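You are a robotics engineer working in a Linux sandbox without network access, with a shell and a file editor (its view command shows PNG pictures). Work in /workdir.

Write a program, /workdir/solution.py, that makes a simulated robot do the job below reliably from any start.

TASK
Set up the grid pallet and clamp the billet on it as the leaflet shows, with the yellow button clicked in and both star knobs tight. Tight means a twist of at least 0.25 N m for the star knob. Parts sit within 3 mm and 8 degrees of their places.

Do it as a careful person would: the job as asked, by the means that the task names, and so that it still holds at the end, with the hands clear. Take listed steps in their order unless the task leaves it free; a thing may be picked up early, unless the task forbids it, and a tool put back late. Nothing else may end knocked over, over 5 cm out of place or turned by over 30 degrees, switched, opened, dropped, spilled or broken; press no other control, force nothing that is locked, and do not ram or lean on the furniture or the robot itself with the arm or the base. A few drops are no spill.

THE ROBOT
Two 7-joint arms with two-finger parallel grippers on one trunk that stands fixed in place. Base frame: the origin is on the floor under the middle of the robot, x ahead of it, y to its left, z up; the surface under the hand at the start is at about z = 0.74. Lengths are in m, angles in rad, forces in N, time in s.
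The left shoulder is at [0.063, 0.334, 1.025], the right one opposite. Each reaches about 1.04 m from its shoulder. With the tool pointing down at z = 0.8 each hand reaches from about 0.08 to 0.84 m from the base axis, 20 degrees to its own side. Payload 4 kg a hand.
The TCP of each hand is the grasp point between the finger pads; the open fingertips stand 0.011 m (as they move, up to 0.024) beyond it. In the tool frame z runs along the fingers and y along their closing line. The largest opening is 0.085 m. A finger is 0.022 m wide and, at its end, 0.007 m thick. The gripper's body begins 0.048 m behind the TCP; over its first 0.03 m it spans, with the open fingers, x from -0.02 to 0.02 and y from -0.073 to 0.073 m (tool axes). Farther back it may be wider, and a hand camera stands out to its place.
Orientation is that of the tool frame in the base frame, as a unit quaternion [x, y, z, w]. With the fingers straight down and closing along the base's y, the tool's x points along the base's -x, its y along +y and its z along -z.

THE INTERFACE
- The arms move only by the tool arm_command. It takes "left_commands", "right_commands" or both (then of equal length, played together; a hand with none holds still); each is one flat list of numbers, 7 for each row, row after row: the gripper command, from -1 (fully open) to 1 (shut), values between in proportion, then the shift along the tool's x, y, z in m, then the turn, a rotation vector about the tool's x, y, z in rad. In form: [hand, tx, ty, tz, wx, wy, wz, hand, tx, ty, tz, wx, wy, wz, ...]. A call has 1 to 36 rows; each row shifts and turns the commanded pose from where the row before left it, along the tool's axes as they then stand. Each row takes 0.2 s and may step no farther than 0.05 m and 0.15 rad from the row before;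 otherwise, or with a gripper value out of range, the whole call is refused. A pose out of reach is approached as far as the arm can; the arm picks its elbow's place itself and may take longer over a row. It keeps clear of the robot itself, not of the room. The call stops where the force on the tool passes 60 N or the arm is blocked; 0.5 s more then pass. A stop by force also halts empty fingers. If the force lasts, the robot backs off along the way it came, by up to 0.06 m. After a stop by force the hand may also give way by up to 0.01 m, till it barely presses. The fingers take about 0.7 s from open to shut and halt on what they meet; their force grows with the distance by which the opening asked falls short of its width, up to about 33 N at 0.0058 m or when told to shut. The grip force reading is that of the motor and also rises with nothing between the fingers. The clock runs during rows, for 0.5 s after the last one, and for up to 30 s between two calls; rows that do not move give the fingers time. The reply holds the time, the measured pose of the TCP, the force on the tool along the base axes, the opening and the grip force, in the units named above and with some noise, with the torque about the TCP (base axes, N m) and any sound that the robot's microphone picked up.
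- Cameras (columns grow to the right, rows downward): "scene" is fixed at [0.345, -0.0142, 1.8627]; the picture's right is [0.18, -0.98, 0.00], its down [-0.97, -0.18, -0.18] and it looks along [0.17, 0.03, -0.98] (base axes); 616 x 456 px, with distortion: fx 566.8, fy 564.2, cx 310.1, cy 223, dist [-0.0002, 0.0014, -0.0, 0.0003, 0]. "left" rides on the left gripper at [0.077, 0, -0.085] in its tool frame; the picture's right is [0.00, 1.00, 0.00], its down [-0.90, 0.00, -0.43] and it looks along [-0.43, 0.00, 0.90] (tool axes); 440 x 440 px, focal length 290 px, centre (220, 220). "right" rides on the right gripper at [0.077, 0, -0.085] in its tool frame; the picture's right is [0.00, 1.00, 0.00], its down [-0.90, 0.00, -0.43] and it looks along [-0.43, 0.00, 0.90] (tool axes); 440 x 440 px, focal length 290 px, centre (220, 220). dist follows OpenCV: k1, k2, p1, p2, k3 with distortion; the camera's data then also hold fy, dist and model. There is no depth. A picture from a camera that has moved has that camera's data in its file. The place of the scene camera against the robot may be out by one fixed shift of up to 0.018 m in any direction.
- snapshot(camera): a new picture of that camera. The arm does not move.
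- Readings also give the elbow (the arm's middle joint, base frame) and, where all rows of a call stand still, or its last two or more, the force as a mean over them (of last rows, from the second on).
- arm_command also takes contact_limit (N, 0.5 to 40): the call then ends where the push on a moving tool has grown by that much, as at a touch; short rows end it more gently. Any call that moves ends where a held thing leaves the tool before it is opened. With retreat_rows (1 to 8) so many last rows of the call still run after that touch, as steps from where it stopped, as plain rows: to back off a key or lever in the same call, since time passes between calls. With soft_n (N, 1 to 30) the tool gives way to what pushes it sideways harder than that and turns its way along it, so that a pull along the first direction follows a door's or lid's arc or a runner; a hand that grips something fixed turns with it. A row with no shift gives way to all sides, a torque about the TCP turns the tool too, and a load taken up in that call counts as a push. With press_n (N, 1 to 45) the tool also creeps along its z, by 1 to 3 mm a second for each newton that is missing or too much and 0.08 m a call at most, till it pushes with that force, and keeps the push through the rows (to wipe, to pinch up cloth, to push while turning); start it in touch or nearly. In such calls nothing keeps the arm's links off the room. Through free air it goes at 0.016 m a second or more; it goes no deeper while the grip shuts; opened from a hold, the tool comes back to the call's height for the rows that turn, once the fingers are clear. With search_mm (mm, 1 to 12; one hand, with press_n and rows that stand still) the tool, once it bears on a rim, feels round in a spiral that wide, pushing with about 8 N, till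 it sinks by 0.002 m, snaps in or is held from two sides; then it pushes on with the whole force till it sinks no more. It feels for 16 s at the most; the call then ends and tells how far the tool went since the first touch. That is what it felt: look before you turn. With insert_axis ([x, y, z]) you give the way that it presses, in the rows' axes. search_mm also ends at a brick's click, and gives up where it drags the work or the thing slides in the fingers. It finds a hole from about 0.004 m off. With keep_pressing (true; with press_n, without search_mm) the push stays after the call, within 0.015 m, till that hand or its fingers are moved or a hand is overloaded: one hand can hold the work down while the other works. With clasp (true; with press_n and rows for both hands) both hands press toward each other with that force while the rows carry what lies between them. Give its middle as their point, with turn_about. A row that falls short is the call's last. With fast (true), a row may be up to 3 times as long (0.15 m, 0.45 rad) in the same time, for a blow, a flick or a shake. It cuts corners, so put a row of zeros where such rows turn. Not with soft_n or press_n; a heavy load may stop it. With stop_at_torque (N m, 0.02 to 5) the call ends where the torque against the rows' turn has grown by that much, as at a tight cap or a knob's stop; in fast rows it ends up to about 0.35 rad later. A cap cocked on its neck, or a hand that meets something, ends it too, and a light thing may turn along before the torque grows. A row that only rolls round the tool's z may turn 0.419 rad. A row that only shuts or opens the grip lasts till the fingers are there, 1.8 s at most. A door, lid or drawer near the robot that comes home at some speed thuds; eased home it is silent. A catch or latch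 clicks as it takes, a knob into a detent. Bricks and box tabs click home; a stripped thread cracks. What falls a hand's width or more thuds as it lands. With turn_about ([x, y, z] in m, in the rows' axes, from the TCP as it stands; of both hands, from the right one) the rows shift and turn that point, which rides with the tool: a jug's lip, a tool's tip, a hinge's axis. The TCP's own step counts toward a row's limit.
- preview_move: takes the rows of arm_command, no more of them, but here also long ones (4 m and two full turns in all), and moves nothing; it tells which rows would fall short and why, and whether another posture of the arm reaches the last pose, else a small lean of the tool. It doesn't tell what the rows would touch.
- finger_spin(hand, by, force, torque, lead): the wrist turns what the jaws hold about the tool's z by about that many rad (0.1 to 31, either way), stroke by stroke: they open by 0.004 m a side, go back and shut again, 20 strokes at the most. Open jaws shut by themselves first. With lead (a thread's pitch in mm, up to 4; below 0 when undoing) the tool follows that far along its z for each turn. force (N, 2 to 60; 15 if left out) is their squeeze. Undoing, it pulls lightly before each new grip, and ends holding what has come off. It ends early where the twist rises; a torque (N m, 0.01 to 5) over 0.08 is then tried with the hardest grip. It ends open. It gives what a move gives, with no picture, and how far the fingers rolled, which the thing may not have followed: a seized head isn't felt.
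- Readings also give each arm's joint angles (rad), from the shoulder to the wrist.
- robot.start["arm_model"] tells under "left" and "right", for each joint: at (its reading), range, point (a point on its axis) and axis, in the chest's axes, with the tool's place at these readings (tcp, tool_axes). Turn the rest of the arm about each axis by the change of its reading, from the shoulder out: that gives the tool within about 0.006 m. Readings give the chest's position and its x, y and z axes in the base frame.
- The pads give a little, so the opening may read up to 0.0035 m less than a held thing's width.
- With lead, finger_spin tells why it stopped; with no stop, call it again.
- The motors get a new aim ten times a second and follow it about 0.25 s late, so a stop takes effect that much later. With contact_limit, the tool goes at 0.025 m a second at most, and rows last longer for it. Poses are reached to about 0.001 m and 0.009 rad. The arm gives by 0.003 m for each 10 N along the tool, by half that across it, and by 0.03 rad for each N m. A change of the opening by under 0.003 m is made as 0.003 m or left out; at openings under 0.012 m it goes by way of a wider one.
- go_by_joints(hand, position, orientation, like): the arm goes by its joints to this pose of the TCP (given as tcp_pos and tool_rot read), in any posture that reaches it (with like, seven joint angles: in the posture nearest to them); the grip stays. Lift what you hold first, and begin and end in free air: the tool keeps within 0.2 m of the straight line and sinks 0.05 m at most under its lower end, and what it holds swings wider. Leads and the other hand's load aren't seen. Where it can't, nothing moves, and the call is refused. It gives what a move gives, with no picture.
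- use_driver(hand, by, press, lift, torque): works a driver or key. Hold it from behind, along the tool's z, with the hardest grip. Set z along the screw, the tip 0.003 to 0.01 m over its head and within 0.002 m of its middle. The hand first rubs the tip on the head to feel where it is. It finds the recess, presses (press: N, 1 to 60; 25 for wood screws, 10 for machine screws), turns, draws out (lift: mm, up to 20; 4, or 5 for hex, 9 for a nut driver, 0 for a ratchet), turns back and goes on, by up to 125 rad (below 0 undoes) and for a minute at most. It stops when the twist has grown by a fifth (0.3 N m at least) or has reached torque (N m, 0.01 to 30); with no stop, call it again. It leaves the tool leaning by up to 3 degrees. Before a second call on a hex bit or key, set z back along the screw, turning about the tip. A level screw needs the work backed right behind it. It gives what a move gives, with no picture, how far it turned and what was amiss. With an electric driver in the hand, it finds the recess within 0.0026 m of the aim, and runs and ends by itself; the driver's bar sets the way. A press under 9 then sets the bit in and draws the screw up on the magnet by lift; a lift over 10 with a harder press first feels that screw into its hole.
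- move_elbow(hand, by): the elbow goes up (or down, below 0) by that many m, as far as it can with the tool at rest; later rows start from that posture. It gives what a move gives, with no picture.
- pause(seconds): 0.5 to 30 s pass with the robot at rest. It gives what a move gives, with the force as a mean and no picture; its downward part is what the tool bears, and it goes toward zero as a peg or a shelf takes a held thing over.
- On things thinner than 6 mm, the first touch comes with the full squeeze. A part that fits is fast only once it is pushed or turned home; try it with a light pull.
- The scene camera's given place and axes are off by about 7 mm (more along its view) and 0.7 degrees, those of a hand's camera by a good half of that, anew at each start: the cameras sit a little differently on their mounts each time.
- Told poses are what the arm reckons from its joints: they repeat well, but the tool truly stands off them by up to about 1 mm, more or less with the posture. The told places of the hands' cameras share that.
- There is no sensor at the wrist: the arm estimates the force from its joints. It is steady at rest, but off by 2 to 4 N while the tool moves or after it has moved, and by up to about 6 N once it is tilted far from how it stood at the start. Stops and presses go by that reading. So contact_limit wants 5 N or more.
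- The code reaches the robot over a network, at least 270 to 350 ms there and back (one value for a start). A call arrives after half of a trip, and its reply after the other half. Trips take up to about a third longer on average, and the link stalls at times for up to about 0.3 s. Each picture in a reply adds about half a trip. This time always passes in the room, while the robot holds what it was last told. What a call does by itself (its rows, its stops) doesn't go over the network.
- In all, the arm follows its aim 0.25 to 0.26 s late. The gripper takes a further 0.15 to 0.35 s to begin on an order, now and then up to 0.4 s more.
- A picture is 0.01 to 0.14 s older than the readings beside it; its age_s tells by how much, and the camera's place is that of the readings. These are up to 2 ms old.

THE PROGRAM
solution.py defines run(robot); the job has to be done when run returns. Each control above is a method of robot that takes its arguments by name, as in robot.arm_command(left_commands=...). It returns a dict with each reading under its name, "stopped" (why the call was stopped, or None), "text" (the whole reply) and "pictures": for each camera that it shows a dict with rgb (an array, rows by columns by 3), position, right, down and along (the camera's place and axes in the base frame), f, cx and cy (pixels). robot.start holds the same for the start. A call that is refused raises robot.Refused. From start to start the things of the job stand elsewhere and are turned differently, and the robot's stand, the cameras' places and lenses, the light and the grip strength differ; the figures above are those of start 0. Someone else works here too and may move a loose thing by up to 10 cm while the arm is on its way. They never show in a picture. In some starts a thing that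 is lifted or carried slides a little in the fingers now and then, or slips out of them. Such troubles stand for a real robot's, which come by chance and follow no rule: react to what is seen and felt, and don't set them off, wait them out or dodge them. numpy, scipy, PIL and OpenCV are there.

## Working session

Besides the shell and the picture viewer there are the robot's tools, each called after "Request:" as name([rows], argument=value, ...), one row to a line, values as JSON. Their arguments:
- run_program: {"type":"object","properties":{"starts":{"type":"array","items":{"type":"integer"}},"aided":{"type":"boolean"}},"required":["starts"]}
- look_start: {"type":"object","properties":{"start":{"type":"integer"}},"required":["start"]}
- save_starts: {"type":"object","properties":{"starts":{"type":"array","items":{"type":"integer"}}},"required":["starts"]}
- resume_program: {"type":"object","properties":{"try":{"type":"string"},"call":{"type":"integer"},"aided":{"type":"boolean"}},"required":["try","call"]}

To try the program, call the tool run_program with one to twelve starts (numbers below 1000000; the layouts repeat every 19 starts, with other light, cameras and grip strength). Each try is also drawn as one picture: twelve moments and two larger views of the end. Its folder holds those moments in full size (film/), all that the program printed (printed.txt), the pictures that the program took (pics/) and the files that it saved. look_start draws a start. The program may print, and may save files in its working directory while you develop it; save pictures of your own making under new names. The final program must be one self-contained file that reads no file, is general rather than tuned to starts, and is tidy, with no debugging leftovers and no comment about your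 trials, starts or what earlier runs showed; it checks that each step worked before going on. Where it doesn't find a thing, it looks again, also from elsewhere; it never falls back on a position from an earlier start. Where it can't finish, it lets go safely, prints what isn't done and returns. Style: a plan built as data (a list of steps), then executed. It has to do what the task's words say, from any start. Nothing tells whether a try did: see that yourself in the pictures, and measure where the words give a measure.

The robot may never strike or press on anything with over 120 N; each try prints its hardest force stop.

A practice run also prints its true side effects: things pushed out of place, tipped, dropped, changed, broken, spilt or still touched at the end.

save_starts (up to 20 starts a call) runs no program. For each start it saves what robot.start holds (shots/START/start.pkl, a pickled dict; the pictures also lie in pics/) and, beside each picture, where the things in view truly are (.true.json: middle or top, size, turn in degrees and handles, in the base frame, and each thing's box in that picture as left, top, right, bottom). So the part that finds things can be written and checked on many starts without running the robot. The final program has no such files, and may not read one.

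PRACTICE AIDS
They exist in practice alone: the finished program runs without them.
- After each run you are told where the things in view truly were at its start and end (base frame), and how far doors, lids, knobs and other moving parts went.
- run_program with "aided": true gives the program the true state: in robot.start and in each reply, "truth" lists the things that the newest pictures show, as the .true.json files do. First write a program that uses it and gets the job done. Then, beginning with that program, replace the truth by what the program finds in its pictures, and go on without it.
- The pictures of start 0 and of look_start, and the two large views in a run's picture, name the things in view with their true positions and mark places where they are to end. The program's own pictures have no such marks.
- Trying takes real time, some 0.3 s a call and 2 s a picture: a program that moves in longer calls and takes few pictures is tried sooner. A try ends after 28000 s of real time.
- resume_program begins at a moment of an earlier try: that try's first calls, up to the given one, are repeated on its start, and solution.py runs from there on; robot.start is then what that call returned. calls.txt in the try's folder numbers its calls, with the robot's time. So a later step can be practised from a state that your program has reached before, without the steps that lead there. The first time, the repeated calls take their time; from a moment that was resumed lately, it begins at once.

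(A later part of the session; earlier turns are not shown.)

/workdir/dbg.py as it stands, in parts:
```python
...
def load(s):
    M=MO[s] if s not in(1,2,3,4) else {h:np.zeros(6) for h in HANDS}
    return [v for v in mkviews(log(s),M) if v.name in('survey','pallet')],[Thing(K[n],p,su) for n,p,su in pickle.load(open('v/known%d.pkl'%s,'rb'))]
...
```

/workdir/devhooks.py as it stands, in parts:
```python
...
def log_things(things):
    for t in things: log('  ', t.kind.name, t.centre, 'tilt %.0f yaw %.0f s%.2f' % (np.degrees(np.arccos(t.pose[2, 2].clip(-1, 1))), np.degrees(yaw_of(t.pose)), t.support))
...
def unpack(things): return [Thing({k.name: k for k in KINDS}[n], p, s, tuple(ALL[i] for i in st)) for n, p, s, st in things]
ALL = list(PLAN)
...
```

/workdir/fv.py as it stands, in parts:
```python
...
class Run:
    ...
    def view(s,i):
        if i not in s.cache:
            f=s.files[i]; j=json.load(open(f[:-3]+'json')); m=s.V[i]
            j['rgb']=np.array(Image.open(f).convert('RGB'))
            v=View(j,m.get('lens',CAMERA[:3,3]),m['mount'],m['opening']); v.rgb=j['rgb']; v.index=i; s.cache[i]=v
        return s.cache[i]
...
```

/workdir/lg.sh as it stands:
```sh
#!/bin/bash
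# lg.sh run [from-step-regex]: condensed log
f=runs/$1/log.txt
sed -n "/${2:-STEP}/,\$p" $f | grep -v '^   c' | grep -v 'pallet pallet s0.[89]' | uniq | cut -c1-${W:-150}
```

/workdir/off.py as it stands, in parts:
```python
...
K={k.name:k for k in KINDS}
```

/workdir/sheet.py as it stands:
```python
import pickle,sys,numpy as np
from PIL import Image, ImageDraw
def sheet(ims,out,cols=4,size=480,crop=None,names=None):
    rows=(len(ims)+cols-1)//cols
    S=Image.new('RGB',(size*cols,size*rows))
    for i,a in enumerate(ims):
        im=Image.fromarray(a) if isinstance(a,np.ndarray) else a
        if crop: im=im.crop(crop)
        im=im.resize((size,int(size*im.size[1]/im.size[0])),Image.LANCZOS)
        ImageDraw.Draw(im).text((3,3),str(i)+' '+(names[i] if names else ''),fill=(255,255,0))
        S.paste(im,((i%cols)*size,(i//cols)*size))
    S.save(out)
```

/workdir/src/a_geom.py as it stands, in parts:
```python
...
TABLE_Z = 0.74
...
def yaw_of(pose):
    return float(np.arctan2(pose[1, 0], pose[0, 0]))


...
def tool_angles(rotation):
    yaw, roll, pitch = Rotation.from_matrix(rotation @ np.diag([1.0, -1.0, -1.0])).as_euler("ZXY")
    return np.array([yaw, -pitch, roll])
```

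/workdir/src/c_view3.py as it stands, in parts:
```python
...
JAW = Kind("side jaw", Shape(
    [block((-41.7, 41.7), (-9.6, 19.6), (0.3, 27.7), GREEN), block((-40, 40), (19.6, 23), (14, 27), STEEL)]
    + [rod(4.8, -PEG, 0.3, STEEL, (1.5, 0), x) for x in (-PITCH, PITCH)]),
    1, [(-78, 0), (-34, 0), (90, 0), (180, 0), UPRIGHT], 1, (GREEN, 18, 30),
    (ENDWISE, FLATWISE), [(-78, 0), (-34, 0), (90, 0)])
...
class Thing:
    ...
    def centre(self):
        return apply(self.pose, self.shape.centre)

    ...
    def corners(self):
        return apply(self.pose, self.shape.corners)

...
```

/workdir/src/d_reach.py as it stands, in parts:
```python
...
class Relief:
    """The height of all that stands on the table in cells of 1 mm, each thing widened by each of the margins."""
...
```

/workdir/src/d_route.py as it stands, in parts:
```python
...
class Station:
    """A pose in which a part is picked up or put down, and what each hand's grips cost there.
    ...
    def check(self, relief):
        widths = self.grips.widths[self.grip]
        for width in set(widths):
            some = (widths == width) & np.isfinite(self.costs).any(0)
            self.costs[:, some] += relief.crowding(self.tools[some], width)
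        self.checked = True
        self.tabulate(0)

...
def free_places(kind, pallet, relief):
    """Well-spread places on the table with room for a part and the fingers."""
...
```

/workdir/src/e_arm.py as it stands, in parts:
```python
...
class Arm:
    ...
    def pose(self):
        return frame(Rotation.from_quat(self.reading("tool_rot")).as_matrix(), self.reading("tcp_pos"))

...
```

```bash
cd /workdir && cat off.py; W=170 ./lg.sh 020_start4 'STEP 13'; echo; W=170 ./lg.sh 020_start3 | tail -50; grep -h "spin" runs/020_start*/log.txt | cut -c1-420
```

```text
import sys,glob
for f in sorted(glob.glob('/workdir/src/*.py')): exec(compile(open(f).read(),f,'exec'))
DEV_RUN=False; LAST=99; ONLY=[]; RESUME=None
exec(open('/workdir/devhooks.py').read())
K={k.name:k for k in KINDS}
STEP 13 mount the side jaw on C1 and E1 call 291 real 824
MISHAP no way to bring a side jaw there
search side jaw [ 0.594 -0.467  0.756] lacking 0 [83, 84, 85]
   side jaw [ 0.594 -0.466  0.757] tilt 90 yaw 92 s0.57
MISHAP no way to bring a side jaw there
search side jaw [ 0.594 -0.466  0.757] lacking 0 [86, 87, 88]
   side jaw [ 0.594 -0.466  0.757] tilt 90 yaw 92 s0.57
MISHAP no way to bring a side jaw there
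search side jaw [ 0.594 -0.466  0.757] lacking 0 [89, 90, 91]
   side jaw [ 0.594 -0.466  0.757] tilt 90 yaw 92 s0.59
MISHAP no way to bring a side jaw there
search side jaw [ 0.594 -0.466  0.757] lacking 0 [92, 93, 94]
   side jaw [ 0.594 -0.466  0.756] tilt 90 yaw 92 s0.57
MISHAP no way to bring a side jaw there
 fit#95 placed e37 stop pin s0.78 d [-0.5 -0.1  0. ] r [-0.  -0.   1.1]
 fit#96 placed e36 stop pin s0.79 d [-0.6  0.1  0. ] r [-0.  -0.   2.6]
 fit#97 placed e31 stop pin s0.74 d [-0.2 -0.4  0.1] r [ 0.   0.  -0.2]
 fit#98 placed e46 button s0.77 d [ 0.  -0.1 -0.3] r [ 0.   0.  -0.4]
 fit#99 placed e-4 rest pad s0.00 d [0. 0. 0.] r [-0.  0.  0.]
 fit#100 placed e-4 rest pad s0.00 d [0. 0. 0.] r [-0. -0. -0.]
 fit#101 placed e-5 rest pad s0.13 d [-0.8  0.4 -0. ] r [ 0. -0.  0.]
 fit#102 placed e-4 rest pad s0.24 d [ 0.7  0.3 -0. ] r [-0.  0. -0.]
 fit#103 placed e50 heel post s0.80 d [-0.1  0.3 -0.1] r [-0.   0.  -1.9]
 fit#104 placed e64 heel post s0.87 d [ 0.5 -0.2  0.1] r [-0.  -0.  -2.7]
 fit#105 placed e175 billet s0.73 d [-1.1 -1.1 -1.6] r [-0.  -0.  -0.3]
END real 1034

 fit#3 held rest pad s0.72 d [ 0.1 -0.   0. ] r [ 0.   0.3 -0. ]
seated at [-0.079 -0.383  0.039]
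 fit#6 placed e8 rest pad s0.54 d [ 0.3 -0.7 -0. ] r [ 0. -0. -1.]
STEP 1 mount the rest pad on E3 call 73 real 288
HOP c73 rest pad E3 right last cost 4.8 from [0.345 0.324 0.751] [71. -0.  0.] to [ 0.474 -0.052  0.764] [131.  -0.   0.] w19
 fit#7 sight rest pad s0.75 d [ 1.2 -1.5 -0.1] r [-0.1  0.  -2.7]
 fit#8 held rest pad s0.63 d [ 1.2 -0.   0.4] r [-0.  -0.3 -0. ]
 fit#10 held rest pad s0.56 d [ 0.1 -0.   0.1] r [ 0.   0.4 -0. ]
seated at [-0.     0.174  0.01 ]
 fit#13 placed e5 rest pad s0.51 d [ 0.4 -0.6  0. ] r [ 0.  -0.  -1.3]
STEP 2 mount the rest pad on C2 call 90 real 336
HOP c90 rest pad C2 left last cost 4.9 from [0.335 0.371 0.752] [ 10. -10.  -0.] to [ 0.54  -0.055  0.764] [-99. -10.  -0.] w19
 fit#14 sight rest pad s0.64 d [ 0.3  0.6 -0.5] r [-0.1  0.2  1.4]
 fit#15 held rest pad s0.65 d [ 0.1 -0.   0.1] r [ 0.   0.3 -0. ]
 fit#17 held rest pad s0.66 d [-0.   0.   0.1] r [ 0.   0.3 -0. ]
seated at [-0.162  0.065  0.472]
 fit#20 placed e9 rest pad s0.56 d [ 0.5  0.  -0.1] r [0.  0.  1.8]
STEP 3 mount the rest pad on E2 call 111 real 388
closer rest pad [0.756 0.154 0.755] lacking 1 [45, 46, 47]
search rest pad None lacking 1 [33, 34, 35, 36, 37, 38, 39, 40, 41, 42, 43, 44]
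closer rest pad [0.756 0.152 0.755] lacking 1 [66, 67, 68]
search rest pad None lacking 1 [48, 49, 50, 51, 52, 53, 54, 55, 56, 57, 58, 59, 60, 61, 62, 63, 64, 65]
MISHAP no rest pad is to be seen
closer rest pad [0.758 0.154 0.755] lacking 1 [81, 82, 83]
search rest pad None lacking 1 [69, 70, 71, 72, 73, 74, 75, 76, 77, 78, 79, 80]
closer rest pad [0.758 0.152 0.755] lacking 1 [102, 103, 104]
search rest pad None lacking 1 [84, 85, 86, 87, 88, 89, 90, 91, 92, 93, 94, 95, 96, 97, 98, 99, 100, 101]
MISHAP no rest pad is to be seen
closer rest pad [0.756 0.154 0.755] lacking 0 [117, 118, 119]
search rest pad None lacking 0 [105, 106, 107, 108, 109, 110, 111, 112, 113, 114, 115, 116]
   rest pad [0.76  0.148 0.757] tilt 176 yaw -178 s0.55
MISHAP no way to bring a rest pad there
search rest pad [0.76  0.148 0.757] lacking 1 [120, 121, 122]
closer rest pad [0.758 0.154 0.755] lacking 1 [135, 136, 137]
search rest pad [0.76  0.148 0.757] lacking 1 [123, 124, 125, 126, 127, 128, 129, 130, 131, 132, 133, 134]
closer rest pad [0.756 0.152 0.755] lacking 0 [156, 157, 158]
search rest pad [0.76  0.148 0.757] lacking 0 [138, 139, 140, 141, 142, 143, 144, 145, 146, 147, 148, 149, 150, 151, 152, 153, 154, 155]
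   rest pad [0.76  0.149 0.757] tilt 176 yaw -178 s0.57
MISHAP no way to bring a rest pad there
search rest pad [0.76  0.149 0.757] lacking 1 [159, 160, 161]
closer rest pad [0.758 0.154 0.755] lacking 1 [174, 175, 176]
search rest pad [0.76  0.149 0.757] lacking 1 [162, 163, 164, 165, 166, 167, 168, 169, 170, 171, 172, 173]
closer rest pad [0.756 0.152 0.755] lacking 0 [195, 196, 197]
search rest pad [0.76  0.149 0.757] lacking 0 [177, 178, 179, 180, 181, 182, 183, 184, 185, 186, 187, 188, 189, 190, 191, 192, 193, 194]
   rest pad [0.76  0.149 0.757] tilt 175 yaw -179 s0.54
MISHAP no way to bring a rest pad there
 fit#22 placed e21 rest pad s0.60 d [-0.1 -0.7  0.5] r [-0.  -0.   0.2]
 fit#23 placed e29 rest pad s0.65 d [ 0.2 -0.4  0.4] r [-0.   0.   0.1]
 fit#24 placed e25 rest pad s0.62 d [ 0.4 -0.1  0.5] r [-0.  -0.   0.4]
END real 1261
   c564 t1200 l n0 {'spin': ['stopped', 'text', 'time_s', 'chest position', 'chest axes', 'fingers rolled', 'strokes', 'pictures']} err [0. 0. 0.] [0 0 0] F [-1. -1.  1.] w48.7 q [-0.2  0.9 -0.9  1.3  0.7  1.2  2.9] fingers rolled: 13.963 | strokes: 5
   c565 t1261 l n0 {'spin': ['stopped', 'text', 'time_s', 'chest position', 'chest axes', 'fingers rolled', 'strokes', 'pictures']} err [0. 0. 0.] [0 0 0] F [-1. -0. -0.] w48.7 q [-0.2  0.9 -0.9  1.3  0.7  1.2  2.8] fingers rolled: 12.566 | strokes: 5
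   c566 t1333 l n0 {'spin': ['stopped', 'text', 'time_s', 'chest position', 'chest axes', 'fingers rolled', 'strokes', 'pictures']} err [0. 0. 0.] [0 0 0] F [-1.  1.  1.] w48.7 q [-0.3  0.9 -0.7  1.4  0.6  1.1  2. ] fingers rolled: 11.886 | strokes: 6 | stopped: the twist at the wrist rose to the torque asked for
   c567 t1346 l n0 {'spin': ['stopped', 'text', 'time_s', 'chest position', 'chest axes', 'fingers rolled', 'strokes', 'pictures']} err [0. 0. 0.] [0 0 0] F [ 0. -0.  1.] w48.7 q [-0.3  0.9 -0.7  1.4  0.6  1.1  2. ] fingers rolled: 0.017 | strokes: 2 | stopped: the twist at the wrist rose to the torque asked for
   c575 t1419 l n0 {'spin': ['stopped', 'text', 'time_s', 'chest position', 'chest axes', 'fingers rolled', 'strokes', 'pictures']} err [0. 0. 0.] [0 0 0] F [-1. -1.  2.] w54.0 q [-0.6  1.  -0.6  1.   0.5  1.3  2.7] fingers rolled: 13.439 | strokes: 5
   c576 t1480 l n0 {'spin': ['stopped', 'text', 'time_s', 'chest position', 'chest axes', 'fingers rolled', 'strokes', 'pictures']} err [0. 0. 0.] [0 0 0] F [ 0. -1.  1.] w53.5 q [-0.5  1.  -0.7  1.   0.6  1.3  2.8] fingers rolled: 12.741 | strokes: 5
   c577 t1550 l n0 {'spin': ['stopped', 'text', 'time_s', 'chest position', 'chest axes', 'fingers rolled', 'strokes', 'pictures']} err [0. 0. 0.] [0 0 0] F [-1.  0.  1.] w52.8 q [-0.6  1.  -0.5  1.   0.5  1.3  2. ] fingers rolled: 11.851 | strokes: 6 | stopped: it turns too hard, or the strokes slip, at about 0.38 N m
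   c594 t1583 l n0 {'spin': ['stopped', 'text', 'time_s', 'chest position', 'chest axes', 'fingers rolled', 'strokes', 'pictures']} err [0. 0. 0.] [0 0 0] F [1. 0. 1.] w51.1 q [-0.7  1.  -0.2  1.   0.2  1.2  2.2] fingers rolled: 0.035 | strokes: 2 | stopped: the twist at the wrist rose to the torque asked for
   c589 t1362 l n0 {'spin': ['stopped', 'text', 'time_s', 'chest position', 'chest axes', 'fingers rolled', 'strokes', 'pictures']} err [0. 0. 0.] [0 0 0] F [ 1. -0.  0.] w52.9 q [-0.5  1.  -0.8  1.   0.7  1.3  2.9] fingers rolled: 16.406 | strokes: 6
   c590 t1424 l n0 {'spin': ['stopped', 'text', 'time_s', 'chest position', 'chest axes', 'fingers rolled', 'strokes', 'pictures']} err [0. 0. 0.] [0 0 0] F [0. 1. 1.] w48.9 q [-0.5  1.  -0.8  1.   0.7  1.3  2.9] fingers rolled: 12.566 | strokes: 5
   c591 t1491 l n0 {'spin': ['stopped', 'text', 'time_s', 'chest position', 'chest axes', 'fingers rolled', 'strokes', 'pictures']} err [0. 0. 0.] [0 0 0] F [ 0. -0.  1.] w49.1 q [-0.8  0.9 -0.1  1.1  0.1  1.2  0. ] fingers rolled: 9.913 | strokes: 6 | stopped: the twist at the wrist rose to the torque asked for
   c592 t1504 l n0 {'spin': ['stopped', 'text', 'time_s', 'chest position', 'chest axes', 'fingers rolled', 'strokes', 'pictures']} err [0. 0. 0.] [0 0 0] F [ 1. -0.  1.] w49.1 q [-0.8  0.9 -0.1  1.1  0.1  1.2  0.1] fingers rolled: 0.017 | strokes: 2 | stopped: the twist at the wrist rose to the torque asked for
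   c599 t1581 l n0 {'spin': ['stopped', 'text', 'time_s', 'chest position', 'chest axes', 'fingers rolled', 'strokes', 'pictures']} err [0. 0. 0.] [0 0 0] F [1. 0. 0.] w55.1 q [-0.2  0.9 -1.   1.5  0.8  1.2  2.9] fingers rolled: 15.708 | strokes: 6
   c600 t1642 l n0 {'spin': ['stopped', 'text', 'time_s', 'chest position', 'chest axes', 'fingers rolled', 'strokes', 'pictures']} err [0. 0. 0.] [0 0 0] F [ 1. -0.  1.] w55.1 q [-0.2  0.9 -1.   1.5  0.8  1.2  2.9] fingers rolled: 12.566 | strokes: 5
   c601 t1712 l n0 {'spin': ['stopped', 'text', 'time_s', 'chest position', 'chest axes', 'fingers rolled', 'strokes', 'pictures']} err [0. 0. 0.] [0 0 0] F [1. 0. 1.] w55.9 q [-0.5  0.7 -0.4  1.5  0.3  1.   0.8] fingers rolled: 10.437 | strokes: 6 | stopped: the twist at the wrist rose to the torque asked for
   c602 t1725 l n0 {'spin': ['stopped', 'text', 'time_s', 'chest position', 'chest axes', 'fingers rolled', 'strokes', 'pictures']} err [0. 0. 0.] [0 0 0] F [ 3. -0.  1.] w49.1 q [-0.5  0.8 -0.4  1.5  0.4  1.   0.9] fingers rolled: 0.017 | strokes: 2 | stopped: the twist at the wrist rose to the torque asked for
```

```bash
cd /workdir && cat fv.py | head -50; ls runs/020_start3 runs/020_start3/pics | head -60; ls shots; python3 - <<'E'
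import json,glob
for s in (3,4):
    for f in glob.glob(f'shots/{s}/pics/*scene.true.json')+glob.glob(f'shots/{s}/*scene.true.json'):
        d=json.load(open(f))
        print(f)
        for t in (d if isinstance(d,list) else d.get('things',d)): print({k:v for k,v in t.items() if k not in('box',)})
E
```

```text
"""fv.py run fit fit ... -> v/a.png"""
from off import *
import json
from PIL import Image, ImageDraw
from sheet import sheet
class Run:
    def __init__(s,name):
        s.dir=glob.glob('/workdir/runs/*%s*'%name if '_' not in name else '/workdir/runs/'+name)[0]
        s.V,s.F=pickle.load(open(s.dir+'/fits.pkl','rb')); s.cache={}
        s.files=[f for f in sorted(glob.glob(s.dir+'/pics/*.png'),key=lambda f:int(os.path.basename(f).split('_')[0])) if not os.path.basename(f).startswith('000')][-len(s.V):]
    def view(s,i):
        if i not in s.cache:
            f=s.files[i]; j=json.load(open(f[:-3]+'json')); m=s.V[i]
            j['rgb']=np.array(Image.open(f).convert('RGB'))
            v=View(j,m.get('lens',CAMERA[:3,3]),m['mount'],m['opening']); v.rgb=j['rgb']; v.index=i; s.cache[i]=v
        return s.cache[i]
    def views(s,f): return [s.view(i) for i in f['views']]
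def overlay(v,shape,poses,others=(),size=300,label='',half=None):
    pose=poses[-1]
    c=v.pixels(apply(inv(v.camera),apply(pose,shape.centre))); half=half or int(shape.radius*1.4*v.focal/np.linalg.norm(v.camera[:3,3]-pose[:3,3]))+8
    if half>200: half=220; c=np.array([220,220])
    o=np.round(c-half).astype(int); k=size/(2*half)
    im=Image.fromarray((255*(v.rgb/255.)**0.8).astype(np.uint8)).crop((*o,*(o+2*half))).resize((size,size),Image.BICUBIC); d=ImageDraw.Draw(im)
    for pose,col in zip(poses[::-1],[(255,0,255),(0,255,255)]):
        C=Contour(v,shape,pose,others)
        for p,n in zip((C.pixels-o+.5)*k-.5,C.normals):
            t=np.array([n[1],-n[0]])*(2 if col[0] else 0.4); d.line([*(p-t),*(p+t)],fill=col)
    d.text((3,15),label,fill=(255,255,255)); return im
def recal(R):
    """finger-based mounts for an old run"""
    st=pickle.load(open('shots/%s/start.pkl'%R.dir.split('start')[-1],'rb'))
    for h in HANDS:
        m=np.zeros(6); idx=[i for i,v in enumerate(R.V) if v['hand']==h]
        off=apply(inv(frame(Rotation.from_quat(st[h+'_tool_rot']).as_matrix(),st[h+'_tcp_pos'])),np.array(st['pictures'][h]['position']))
        for i in idx:
            R.V[i]['mount']=m; R.cache.pop(i,None)
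            R.V[i]['lens']=off
        fit_mount([R.view(i) for i in idx[:6]])
if __name__=='__main__':
    ims=[]; SZ=int(os.environ.get('SZ',300))
    for a in sys.argv[1:]:
        if '_' in a: R=Run(a); continue
        f=R.F[int(a)]
        ims+=[overlay(v,K[f['kind']].shape,[f['prior'],f['pose']],size=SZ,label='#%s %s'%(a,f['label'])) for v in R.views(f)]
    sheet(ims,'v/a.png',min(len(ims),1500//SZ),SZ)
runs/020_start3:
calls.txt
film
film.png
fits.pkl
log.txt
pics
printed.txt
solution.py
state00.pkl
state01.pkl
state02.pkl
state03.pkl
state03b.pkl
state03c.pkl
state03d.pkl
state03e.pkl
state03f.pkl
state99.pkl

runs/020_start3/pics:
000_left.json
000_left.png
000_right.json
000_right.png
000_scene.json
000_scene.png
003_right.json
003_right.png
005_right.json
005_right.png
008_right.json
008_right.png
011_right.json
011_right.png
015_right.json
015_right.png
019_right.json
019_right.png
026_left.json
026_left.png
028_left.json
028_left.png
031_left.json
031_left.png
033_left.json
033_left.png
036_left.json
036_left.png
038_left.json
038_left.png
044_right.json
044_right.png
046_right.json
046_right.png
049_right.json
049_right.png
055_left.json
055_left.png
057_left.json
0
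1
10
11
12
13
14
15
16
17
18
19
2
22
3
4
5
6
7
8
9
shots/3/pics/000_scene.true.json
{'name': 'grid pallet', 'centre': [0.5, -0.064, 0.788], 'size': [0.224, 0.167, 0.096], 'yaw': 151.0, 'tilt': 0, 'foot_top_z': [0.74, 0.836]}
{'name': 'rest pad', 'centre': [0.76, 0.148, 0.754], 'size': [0.018, 0.018, 0.023], 'yaw': 64.0, 'tilt': 180, 'foot_top_z': [0.743, 0.766]}
{'name': 'rest pad', 'centre': [0.336, 0.371, 0.751], 'size': [0.018, 0.018, 0.023], 'yaw': 63.0, 'tilt': 0, 'foot_top_z': [0.74, 0.763]}
{'name': 'rest pad', 'centre': [0.251, 0.306, 0.751], 'size': [0.018, 0.018, 0.023], 'yaw': 55.0, 'tilt': 0, 'foot_top_z': [0.74, 0.763]}
{'name': 'rest pad', 'centre': [0.346, 0.324, 0.751], 'size': [0.018, 0.018, 0.023], 'yaw': -164.0, 'tilt': 0, 'foot_top_z': [0.74, 0.763]}
{'name': 'stop pin', 'centre': [0.626, -0.403, 0.76], 'size': [0.016, 0.016, 0.041], 'yaw': -38.0, 'tilt': 0, 'foot_top_z': [0.74, 0.781]}
{'name': 'stop pin', 'centre': [0.511, -0.234, 0.76], 'size': [0.016, 0.016, 0.041], 'yaw': 75.0, 'tilt': 0, 'foot_top_z': [0.74, 0.781]}
{'name': 'stop pin', 'centre': [0.355, -0.292, 0.76], 'size': [0.016, 0.016, 0.041], 'yaw': 19.0, 'tilt': 0, 'foot_top_z': [0.74, 0.781]}
{'name': 'heel post', 'centre': [0.357, 0.221, 0.764], 'size': [0.018, 0.018, 0.047], 'yaw': -94.0, 'tilt': 0, 'foot_top_z': [0.74, 0.787]}
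{'name': 'heel post', 'centre': [0.381, 0.137, 0.764], 'size': [0.018, 0.018, 0.047], 'yaw': -112.0, 'tilt': 0, 'foot_top_z': [0.74, 0.787]}
{'name': 'aluminium billet', 'centre': [0.29, -0.035, 0.752], 'size': [0.103, 0.058, 0.024], 'yaw': 116.0, 'tilt': 0, 'foot_top_z': [0.74, 0.764]}
{'name': 'side jaw', 'centre': [0.362, -0.527, 0.755], 'size': [0.084, 0.033, 0.039], 'yaw': -164.0, 'tilt': 78, 'foot_top_z': [0.735, 0.775]}
{'name': 'strap clamp', 'centre': [0.754, 0.212, 0.747], 'size': [0.076, 0.024, 0.014], 'yaw': -5.0, 'tilt': 0, 'foot_top_z': [0.74, 0.754]}
{'name': 'thick washer', 'centre': [0.605, 0.172, 0.744], 'size': [0.022, 0.022, 0.009], 'yaw': -73.0, 'tilt': 0, 'foot_top_z': [0.74, 0.749]}
{'name': 'strap clamp', 'centre': [0.595, 0.338, 0.747], 'size': [0.076, 0.024, 0.014], 'yaw': 65.0, 'tilt': 0, 'foot_top_z': [0.74, 0.754]}
{'name': 'thick washer', 'centre': [0.378, 0.382, 0.744], 'size': [0.022, 0.022, 0.009], 'yaw': 172.0, 'tilt': 0, 'foot_top_z': [0.74, 0.749]}
shots/4/pics/000_scene.true.json
{'name': 'grid pallet', 'centre': [0.663, -0.22, 0.788], 'size': [0.224, 0.167, 0.096], 'yaw': 114.0, 'tilt': 0, 'foot_top_z': [0.74, 0.836]}
{'name': 'rest pad', 'centre': [0.61, 0.001, 0.751], 'size': [0.018, 0.018, 0.023], 'yaw': 138.0, 'tilt': 0, 'foot_top_z': [0.74, 0.763]}
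{'name': 'rest pad', 'centre': [0.584, 0.269, 0.751], 'size': [0.018, 0.018, 0.023], 'yaw': -102.0, 'tilt': 0, 'foot_top_z': [0.74, 0.763]}
{'name': 'rest pad', 'centre': [0.503, -0.136, 0.751], 'size': [0.018, 0.018, 0.023], 'yaw': 145.0, 'tilt': 0, 'foot_top_z': [0.74, 0.763]}
{'name': 'rest pad', 'centre': [0.577, 0.132, 0.751], 'size': [0.018, 0.018, 0.023], 'yaw': 154.0, 'tilt': 0, 'foot_top_z': [0.74, 0.763]}
{'name': 'stop pin', 'centre': [0.548, -0.573, 0.76], 'size': [0.016, 0.016, 0.041], 'yaw': -68.0, 'tilt': 0, 'foot_top_z': [0.74, 0.781]}
{'name': 'stop pin', 'centre': [0.691, -0.573, 0.76], 'size': [0.016, 0.016, 0.041], 'yaw': 108.0, 'tilt': 0, 'foot_top_z': [0.74, 0.781]}
{'name': 'stop pin', 'centre': [0.432, -0.38, 0.76], 'size': [0.016, 0.016, 0.041], 'yaw': 67.0, 'tilt': 0, 'foot_top_z': [0.74, 0.781]}
{'name': 'heel post', 'centre': [0.736, 0.217, 0.764], 'size': [0.018, 0.018, 0.047], 'yaw': 33.0, 'tilt': 0, 'foot_top_z': [0.74, 0.787]}
{'name': 'heel post', 'centre': [0.41, -0.063, 0.764], 'size': [0.018, 0.018, 0.047], 'yaw': 61.0, 'tilt': 0, 'foot_top_z': [0.74, 0.787]}
{'name': 'aluminium billet', 'centre': [0.479, -0.296, 0.752], 'size': [0.103, 0.058, 0.024], 'yaw': 83.0, 'tilt': 0, 'foot_top_z': [0.74, 0.764]}
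{'name': 'side jaw', 'centre': [0.595, -0.466, 0.756], 'size': [0.084, 0.033, 0.039], 'yaw': 92.0, 'tilt': 90, 'foot_top_z': [0.74, 0.773]}
{'name': 'strap clamp', 'centre': [0.47, -0.017, 0.747], 'size': [0.076, 0.024, 0.014], 'yaw': 175.0, 'tilt': 0, 'foot_top_z': [0.74, 0.754]}
{'name': 'thick washer', 'centre': [0.46, 0.047, 0.744], 'size': [0.022, 0.022, 0.009], 'yaw': -103.0, 'tilt': 0, 'foot_top_z': [0.74, 0.749]}
{'name': 'strap clamp', 'centre': [0.403, -0.205, 0.747], 'size': [0.076, 0.024, 0.014], 'yaw': 73.0, 'tilt': 0, 'foot_top_z': [0.74, 0.754]}
{'name': 'thick washer', 'centre': [0.725, -0.045, 0.744], 'size': [0.022, 0.022, 0.009], 'yaw': -42.0, 'tilt': 0, 'foot_top_z': [0.74, 0.749]}
```

```bash
cd /workdir && export OMP_NUM_THREADS=1 OPENBLAS_NUM_THREADS=1 && cat sheet.py && python3 - <<'E'
from fv import *
R=Run('020_start3')
ims=[]
for i in (45,46,47,117,118,119):
    v=R.view(i)
    ims.append(Image.fromarray(v.rgb))
sheet(ims,'v/a.png',3,440)
E
```

```text
import pickle,sys,numpy as np
from PIL import Image, ImageDraw
def sheet(ims,out,cols=4,size=480,crop=None,names=None):
    rows=(len(ims)+cols-1)//cols
    S=Image.new('RGB',(size*cols,size*rows))
    for i,a in enumerate(ims):
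        im=Image.fromarray(a) if isinstance(a,np.ndarray) else a
        if crop: im=im.crop(crop)
        im=im.resize((size,int(size*im.size[1]/im.size[0])),Image.LANCZOS)
        ImageDraw.Draw(im).text((3,3),str(i)+' '+(names[i] if names else ''),fill=(255,255,0))
        S.paste(im,((i%cols)*size,(i//cols)*size))
    S.save(out)
```

View /workdir/v/a.png

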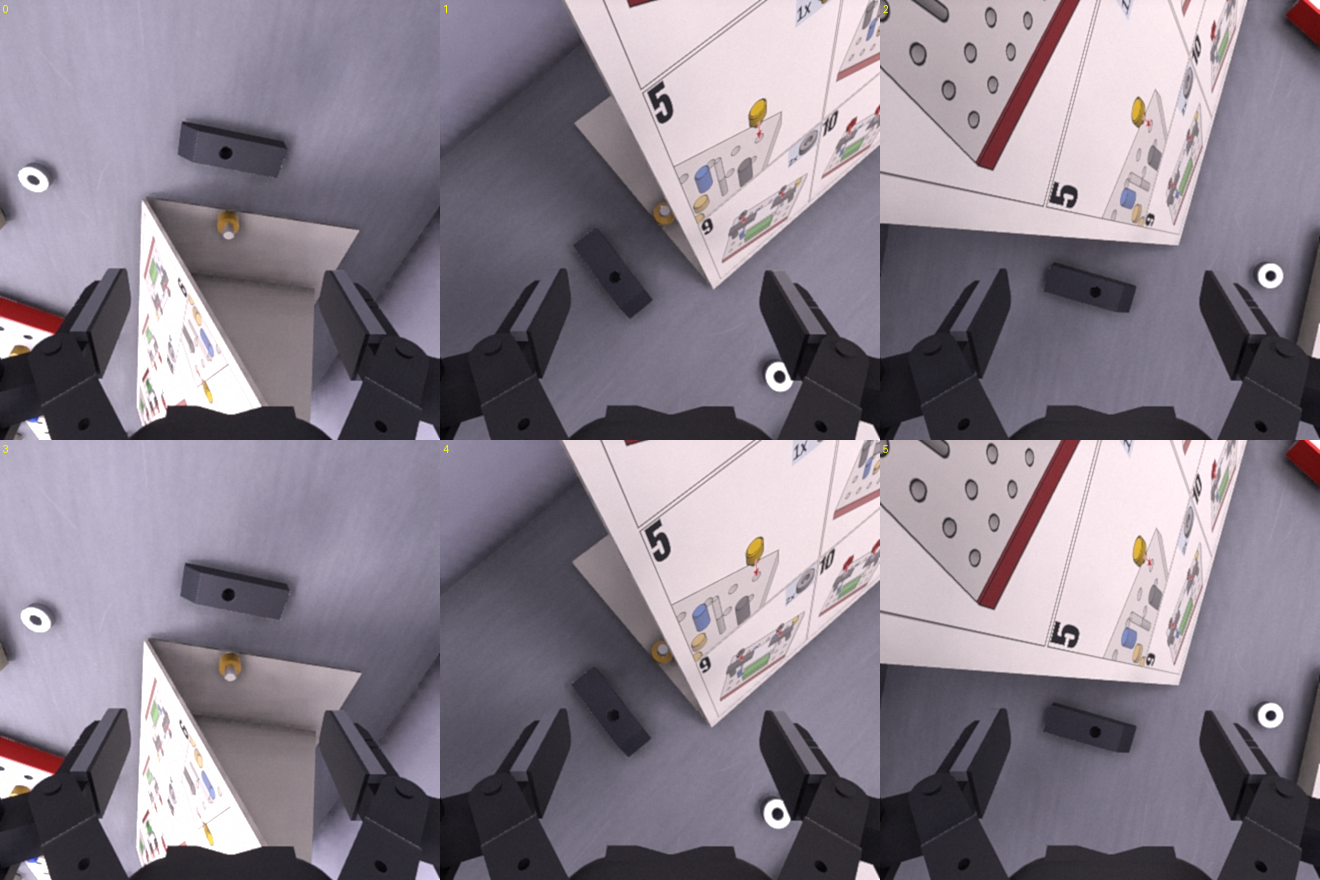

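```bash
cd /workdir && export OMP_NUM_THREADS=1 OPENBLAS_NUM_THREADS=1 && python3 - <<'E'
from fv import *
R=Run('020_start4')
ims=[]
for i in (83,84,85):
    v=R.view(i)
    ims.append(Image.fromarray(v.rgb))
sheet(ims,'v/a.png',3,440)
st=pickle.load(open('runs/020_start4/state13.pkl','rb'))
log_things(unpack(st['things']))
st=pickle.load(open('runs/020_start3/state03f.pkl','rb'))
th=unpack(st['things'])
log_things(th)
print(inv(th[1].pose)@np.array([0.76,0.148,0.754,1]))
import json
for s in (3,22):
    d=json.load(open(f'shots/{s}/pics/000_scene.true.json'))
    d=d if isinstance(d,list) else d['things']
    print(s,[(t['name'],t['centre'],t.get('tilt')) for t in d if 'pad' in t['name'] or 'leaf' in t['name']])
    print(sorted(set(t['name'] for t in d)))
E
```

```text
   pallet [ 0.662 -0.22   0.786] tilt 0 yaw 114 s0.81
   leaflet [ 0.931 -0.266  0.881] tilt 0 yaw 8 s0.92
   big rack [ 0.669 -0.451  0.75 ] tilt 0 yaw 90 s0.94
   big rack [0.671 0.089 0.75 ] tilt 0 yaw 90 s0.84
   small rack [ 0.526 -0.489  0.75 ] tilt 0 yaw 75 s0.89
   side jaw [ 0.594 -0.467  0.756] tilt 90 yaw 92 s0.68
   star knob [ 0.598 -0.586  0.75 ] tilt 0 yaw 6 s0.81
   star knob [ 0.432 -0.125  0.75 ] tilt 0 yaw 32 s0.81
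   stop pin [ 0.621 -0.205  0.773] tilt 0 yaw -146 s0.82
   stop pin [ 0.646 -0.26   0.774] tilt 0 yaw -175 s0.78
   stop pin [ 0.713 -0.263  0.774] tilt 0 yaw -165 s0.78
   button [ 0.569 -0.163  0.766] tilt 0 yaw 13 s0.67
   rest pad [ 0.648 -0.193  0.764] tilt 0 yaw 111 s0.75
   rest pad [ 0.673 -0.248  0.765] tilt 0 yaw -68 s0.70
   rest pad [ 0.7   -0.236  0.765] tilt 0 yaw -137 s0.67
   rest pad [ 0.676 -0.181  0.764] tilt 0 yaw 165 s0.64
   strap clamp [ 0.404 -0.206  0.747] tilt 0 yaw -108 s0.79
   strap clamp [ 0.471 -0.018  0.746] tilt 0 yaw -5 s0.76
   heel post [ 0.697 -0.303  0.777] tilt 0 yaw 110 s0.79
   heel post [ 0.624 -0.138  0.776] tilt 0 yaw 137 s0.78
   washer [0.461 0.046 0.743] tilt 0 yaw -0 s0.86
   washer [ 0.724 -0.047  0.743] tilt 0 yaw 1 s0.85
   billet [ 0.668 -0.217  0.788] tilt 0 yaw 114 s0.93
   pallet [ 0.501 -0.063  0.787] tilt 0 yaw 151 s0.57
   leaflet [ 0.752 -0.055  0.882] tilt 0 yaw -4 s0.77
   big rack [ 0.52  -0.351  0.751] tilt 0 yaw 90 s0.92
   big rack [0.519 0.19  0.75 ] tilt 0 yaw 90 s0.85
   small rack [ 0.37  -0.415  0.751] tilt 0 yaw 115 s0.89
   billet [ 0.29  -0.037  0.752] tilt 0 yaw 117 s0.80
   side jaw [ 0.361 -0.528  0.754] tilt 78 yaw -164 s0.73
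   star knob [ 0.311 -0.2    0.751] tilt 0 yaw 23 s0.84
   star knob [ 0.289 -0.272  0.751] tilt 0 yaw 15 s0.74
   stop pin [ 0.626 -0.404  0.76 ] tilt 0 yaw 1 s0.84
   stop pin [ 0.511 -0.235  0.761] tilt 0 yaw 2 s0.82
   stop pin [ 0.354 -0.294  0.76 ] tilt 0 yaw 2 s0.79
   button [ 0.373 -0.23   0.75 ] tilt 90 yaw -146 s0.67
   rest pad [ 0.526 -0.079  0.765] tilt 0 yaw -30 s0.71
   rest pad [ 0.474 -0.05   0.765] tilt 0 yaw -50 s0.66
   rest pad [ 0.541 -0.053  0.765] tilt 0 yaw 82 s0.53
   strap clamp [0.594 0.338 0.745] tilt 0 yaw -115 s0.78
   strap clamp [0.754 0.212 0.746] tilt 0 yaw 175 s0.76
   heel post [0.38  0.136 0.763] tilt 0 yaw 1 s0.80
   heel post [0.356 0.221 0.763] tilt 0 yaw 3 s0.75
   washer [0.604 0.171 0.742] tilt 0 yaw -0 s0.79
   washer [0.376 0.382 0.744] tilt 0 yaw 0 s0.67
[0.075 0.203 0.014 1.   ]
3 [('rest pad', [0.76, 0.148, 0.754], 180), ('rest pad', [0.336, 0.371, 0.751], 0), ('rest pad', [0.251, 0.306, 0.751], 0), ('rest pad', [0.346, 0.324, 0.751], 0)]
['aluminium billet', 'grid pallet', 'heel post', 'rest pad', 'side jaw', 'stop pin', 'strap clamp', 'thick washer']
22 [('rest pad', [0.76, 0.148, 0.754], 180), ('rest pad', [0.336, 0.371, 0.751], 0), ('rest pad', [0.251, 0.306, 0.751], 0), ('rest pad', [0.346, 0.324, 0.751], 0)]
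['aluminium billet', 'grid pallet', 'heel post', 'rest pad', 'side jaw', 'stop pin', 'strap clamp', 'thick washer']
```

View /workdir/v/a.png

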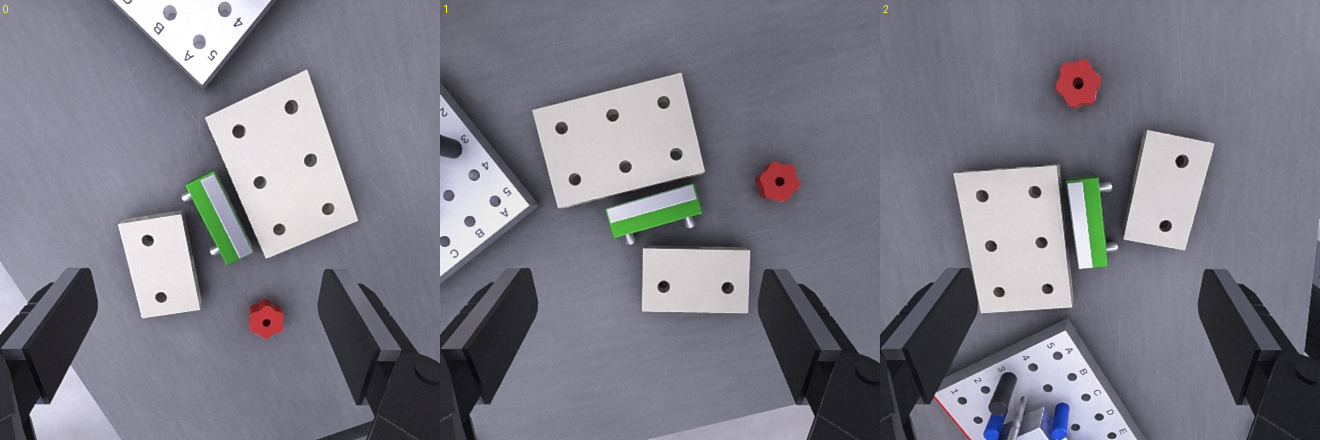

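```bash
cd /workdir && export OMP_NUM_THREADS=1 OPENBLAS_NUM_THREADS=1 && cat src/b_shapes2.py && cat pl.py && python3 - <<'E'
from off import *
st=pickle.load(open('runs/020_start4/state13.pkl','rb'))
th=unpack(st['things'])
jaw=[t for t in th if t.kind is JAW][0]
others=[t for t in th if t is not jaw]
rel=Relief(others,min(TABLE_Z,jaw.corners[:,2].min()))
src=Station(JAW,jaw.pose,[],np.inf); goal=Station(JAW,th[0].pose@ALL[13].seat,[])
def show(s,n):
    ok=np.isfinite(s.costs)
    print(n,ok.sum(1),[ (h,round(s.grips.widths[s.grip[i]]*1000),np.degrees(tool_angles(s.tools[i][:3,:3])).round().tolist(),round(s.costs[h,i],1)) for h in (0,1) for i in np.argsort(s.costs[h])[:60:8] if ok[h,i]])
show(src,'src');show(goal,'goal')
src.check(rel);goal.check(rel)
show(src,'src');show(goal,'goal')
print(free_places(JAW,th[0],Relief(th)))
E
```

```text
FULL_OPENING = 0.085
PIECES_IN_VIEW = 9
BOX_CORNERS = np.array([[x, y, z] for x in (0, 1) for y in (0, 1) for z in (0, 1)])


def fingertip(opening):
    """How far the fingertips stand beyond the TCP."""
    return np.sqrt(0.0575 ** 2 - (opening / 2 - 0.0057) ** 2) - 0.033


def gripper(opening):
    """The hand as boxes in the tool frame, each by its eight corners, the fingers first."""
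    inner, tip = opening / 2 / MM, fingertip(opening) / MM
    crank = 0.8 * (1 - opening / FULL_OPENING) - 0.119
    knuckle = np.array([30.6, -83.5]) + 31.7 * np.array([np.cos(crank), np.sin(crank)])

    def link(a, b, width, thickness):
        along = np.subtract(b, a)
        across = unit(along)[::-1] * [thickness, -thickness]
        return np.c_[(BOX_CORNERS[:, 0] - 0.5) * width,
                     a + BOX_CORNERS[:, 2:] * along + (BOX_CORNERS[:, 1:2] - 0.5) * across]

    finger = [link((inner + 3.75, tip - 38), (inner + 3.75, tip), 22, 7.5),
              link((inner + 19, tip - 50), (inner + 7, tip - 8), 20, 13),
              link((13.2, -77.5), (inner + 10, tip - 40), 39, 12),
              link(knuckle - [0, 6], (inner + 25, tip - 43), 27, 14)]
    rest = [link((0, -78), (0, -48), 40, 56), link((0, -150), (0, -78), 76, 82),
            link((0, -360), (0, -150), 90, 90), link((0, -118), (0, -72), 30, 42) - [41, 0, 0],
            link((0, -124), (0, -76), 66, 34) + [68, 0, 0]]
    return np.array(finger + [piece * [1, -1, 1] for piece in finger] + rest) * MM


def finger_pad(side):
    """The edges of the dark inner face of a wide open finger."""
    starts = np.array([(11, 43.85, -23), (-11, 42.55, -23), (-8, 42.55, 11.2)]) * [MM, side * MM, MM]
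    spans, outward = np.array([31 * Z, 31 * Z, 16 * X]) * MM, np.array([X, -X, Z])
    return edge_samples(starts, starts + spans, [-side * Y] * 3, side * Y + 0.01 * outward, BLACK, 1.0)


FINGER_PADS = Shape([], [finger_pad(1), finger_pad(-1)])
from off import *
import off
class R: start={}
def sim(s,things):
    job=Job.__new__(Job); job.things=things; job.shunned=[]
    out=[]; T=time.time()
    for step in PLAN:
        o=step.kind.name.split()[-1]+step.place[:2]+':'
        for i in range(5):
            try: thing,hop=job.plan(step)
            except Mishap as m: o+='FAIL'; break
            if VERB: log_hop(step,thing,hop)
            if i==0: o+='%.0f'%hop.cost
            o+=hop.hand[0]+'%.0f/%.0f'%tuple(np.degrees(tool_angles((p@hop.grip)[:3,:3])[1]) for p in (hop.source,hop.target))
            o+='d' if hop.drop else ''
            thing.pose=hop.target
            if hop.last: thing.placed=True; break
        if i or 'FAIL' in o or hop.cost>4.6 and step.kind is not WASHER: out.append(o)
    print(s,'%.0fs'%(time.time()-T),' '.join(out),flush=True)
VERB='v' in sys.argv
for s in [a for a in sys.argv[1:] if a!='v']:
    if s.isdigit(): things=[Thing(K[n],p,su) for n,p,su in pickle.load(open('v/known%s.pkl'%s,'rb'))]
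    else: things=unpack(pickle.load(open(s,'rb'))['things'])
    sim(s,things)
src [ 10 823] [(0, 28, [-88.0, 60.0, 0.0], np.float64(1.7)), (0, 28, [92.0, -60.0, -0.0], np.float64(2.5)), (1, 84, [2.0, 0.0, -0.0], np.float64(0.0)), (1, 84, [2.0, 0.0, -0.0], np.float64(0.0)), (1, 84, [2.0, 0.0, -0.0], np.float64(0.0)), (1, 84, [2.0, 0.0, -0.0], np.float64(0.0)), (1, 84, [2.0, 0.0, -0.0], np.float64(0.0)), (1, 28, [-88.0, 0.0, 0.0], np.float64(0.0)), (1, 28, [-88.0, 0.0, 0.0], np.float64(0.0)), (1, 28, [-88.0, 0.0, 0.0], np.float64(0.0))]
goal [  0 184] [(1, 84, [24.0, -0.0, -0.0], np.float64(0.0)), (1, 84, [24.0, -0.0, -0.0], np.float64(0.0)), (1, 84, [24.0, -0.0, -0.0], np.float64(0.0)), (1, 84, [24.0, -0.0, -0.0], np.float64(0.0)), (1, 84, [24.0, -0.0, -0.0], np.float64(0.0)), (1, 84, [24.0, 10.0, -0.0], np.float64(0.1)), (1, 84, [24.0, 10.0, -0.0], np.float64(0.1)), (1, 84, [24.0, 10.0, -0.0], np.float64(0.1))]
src [  1 216] [(0, 28, [-88.0, 60.0, 0.0], np.float64(2.1)), (1, 84, [2.0, 0.0, -0.0], np.float64(0.0)), (1, 84, [2.0, 0.0, -0.0], np.float64(0.0)), (1, 84, [2.0, 0.0, -0.0], np.float64(0.0)), (1, 28, [-88.0, 10.0, 0.0], np.float64(0.0)), (1, 84, [2.0, 10.0, -0.0], np.float64(0.1)), (1, 84, [2.0, -10.0, -0.0], np.float64(0.1)), (1, 84, [2.0, -10.0, -0.0], np.float64(0.1)), (1, 84, [2.0, -10.0, -0.0], np.float64(0.1))]
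goal [ 0 59] [(1, 84, [24.0, -0.0, -0.0], np.float64(0.0)), (1, 84, [24.0, -0.0, -0.0], np.float64(0.0)), (1, 84, [24.0, 10.0, -0.0], np.float64(0.1)), (1, 84, [24.0, -0.0, -0.0], np.float64(0.3)), (1, 84, [24.0, 20.0, -0.0], np.float64(0.5)), (1, 84, [24.0, 10.0, -0.0], np.float64(1.2)), (1, 84, [-156.0, -20.0, 0.0], np.float64(1.4)), (1, 84, [-156.0, -20.0, 0.0], np.float64(2.5))]
[array([ 0.804, -0.608,  0.74 ], dtype=float32), array([0.5  , 0.176, 0.74 ], dtype=float32), array([ 0.468, -0.336,  0.74 ], dtype=float32), array([0.804, 0.176, 0.74 ], dtype=float32), array([0.804, 0.016, 0.74 ], dtype=float32), array([ 0.58 , -0.048,  0.74 ], dtype=float32), array([ 0.468, -0.608,  0.74 ], dtype=float32), array([ 0.788, -0.384,  0.74 ], dtype=float32)]
```

```bash
cd /workdir && export OMP_NUM_THREADS=1 OPENBLAS_NUM_THREADS=1 && ls v/known* | tr '\n' ' '; sed -n 1,200p src/b_shapes.py | grep -n "core\|def \|class " ; python3 - <<'E'
from off import *
for s in range(19):
    try: th=[Thing(K[n],p,su) for n,p,su,*_ in pickle.load(open('v/known%s.pkl'%s,'rb'))]
    except Exception as e: print(s,e); continue
    P=th[0]; L=th[1]
    odd=[ '%s:%.0f@%.2f,%.2f'%(t.kind.name.split()[-1],np.degrees(np.arccos(t.pose[2,2].clip(-1,1))),*t.centre[:2]) for t in th[2:] if t.pose[2,2]<0.95]
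    print(s,len(th),'pal',P.centre[:2].round(2),round(np.degrees(yaw_of(P.pose))),'leaf',(L.pose[:2,3]-P.centre[:2]).round(2),round(np.degrees(yaw_of(L.pose))),' '.join(odd))
E
```

```text
v/known0.pkl v/known1.pkl v/known10.pkl v/known11.pkl v/known12.pkl v/known13.pkl v/known14.pkl v/known15.pkl v/known16.pkl v/known17.pkl v/known18.pkl v/known2.pkl v/known3.pkl v/known4.pkl v/known5.pkl v/known6.pkl v/known7.pkl v/known8.pkl v/known9.pkl 8:class Paint(NamedTuple):
20:def hull_planes(points):
25:def edge_samples(starts, ends, faces_a, faces_b, paint, spacing):
38:class Solid:
39:    """A piece of a shape: its edges for the cameras, and a convex core that hides things."""
42:    core: np.ndarray
45:def loft(rings, paint, spacing=2.5, inset=0.4):
58:def circle(radius, z, x=0.0, y=0.0, count=24):
64:def rod(radius, low, high, paint, chamfers=(0, 0), x=0.0, y=0.0):
70:def block(xs, ys, zs, paint=BLACK, spacing=2.5):
75:def hole(radius, z, paint, x=0.0, y=0.0, facing=1, count=12):
83:class Shape:
84:    def __init__(self, solids, holes=()):
0 22 pal [0.57 0.01] -105 leaf [ 0.05 -0.31] 90 jaw:78@0.36,-0.15 button:90@0.62,-0.18 post:90@0.46,0.15
1 20 pal [ 0.51 -0.07] 90 leaf [ 0.07 -0.28] 90 jaw:78@0.46,-0.41
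2 15 pal [ 0.56 -0.07] -92 leaf [ 0.06 -0.28] 90 jaw:78@0.74,-0.40 pin:180@0.69,-0.30 pin:180@0.35,-0.26
3 13 pal [ 0.5  -0.07] 151 leaf [ 0.02 -0.29] 90 jaw:78@0.36,-0.53
4 17 pal [ 0.67 -0.22] 114 leaf [ 0.01 -0.23] 90 jaw:90@0.60,-0.46 clamp:180@0.41,-0.20
5 22 pal [ 0.46 -0.08] 95 leaf [ 0.06 -0.32] 90 button:90@0.44,-0.48 post:90@0.63,0.09
6 22 pal [ 0.48 -0.09] -96 leaf [ 0.04 -0.26] 90 jaw:78@0.38,-0.47 button:90@0.42,-0.33 pad:180@0.44,0.27
7 23 pal [ 0.58 -0.01] -92 leaf [0.22 0.07] -2 jaw:78@0.41,-0.03 button:90@0.36,-0.18
8 22 pal [0.58 0.02] -93 leaf [0.04 0.27] 90 jaw:78@0.41,-0.07 button:90@0.73,-0.19
9 23 pal [ 0.62 -0.16] -94 leaf [ 0.2  -0.07] -9 jaw:78@0.61,-0.30 button:90@0.55,-0.56
10 22 pal [ 0.51 -0.07] -94 leaf [0.06 0.31] 90 jaw:34@0.39,-0.25 button:90@0.67,-0.08
11 22 pal [0.53 0.02] -90 leaf [ 0.04 -0.27] 90 jaw:78@0.32,-0.06 button:90@0.38,-0.19 pad:68@0.69,0.35 post:90@0.42,0.23
12 22 pal [ 0.6  -0.12] -90 leaf [0.07 0.26] 90 jaw:78@0.42,-0.43 button:90@0.74,-0.44
13 22 pal [ 0.56 -0.05] -95 leaf [ 0.06 -0.3 ] 90 jaw:78@0.48,-0.44 button:90@0.38,-0.15
14 22 pal [ 0.59 -0.16] -85 leaf [0.03 0.3 ] 90 jaw:78@0.37,-0.24 button:90@0.45,-0.35
15 23 pal [ 0.65 -0.16] -84 leaf [0.18 0.01] 1 jaw:78@0.74,-0.54 button:90@0.62,-0.31 pad:180@0.68,0.08
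16 22 pal [ 0.55 -0.14] -92 leaf [ 0.03 -0.26] 90 jaw:78@0.30,-0.55 button:90@0.64,-0.53
17 23 pal [ 0.67 -0.09] 74 leaf [0.18 0.07] -2 jaw:78@0.48,-0.34 button:90@0.45,-0.25
18 22 pal [ 0.63 -0.03] -90 leaf [ 0.04 -0.27] 90 jaw:78@0.55,-0.31 button:90@0.61,-0.17
```

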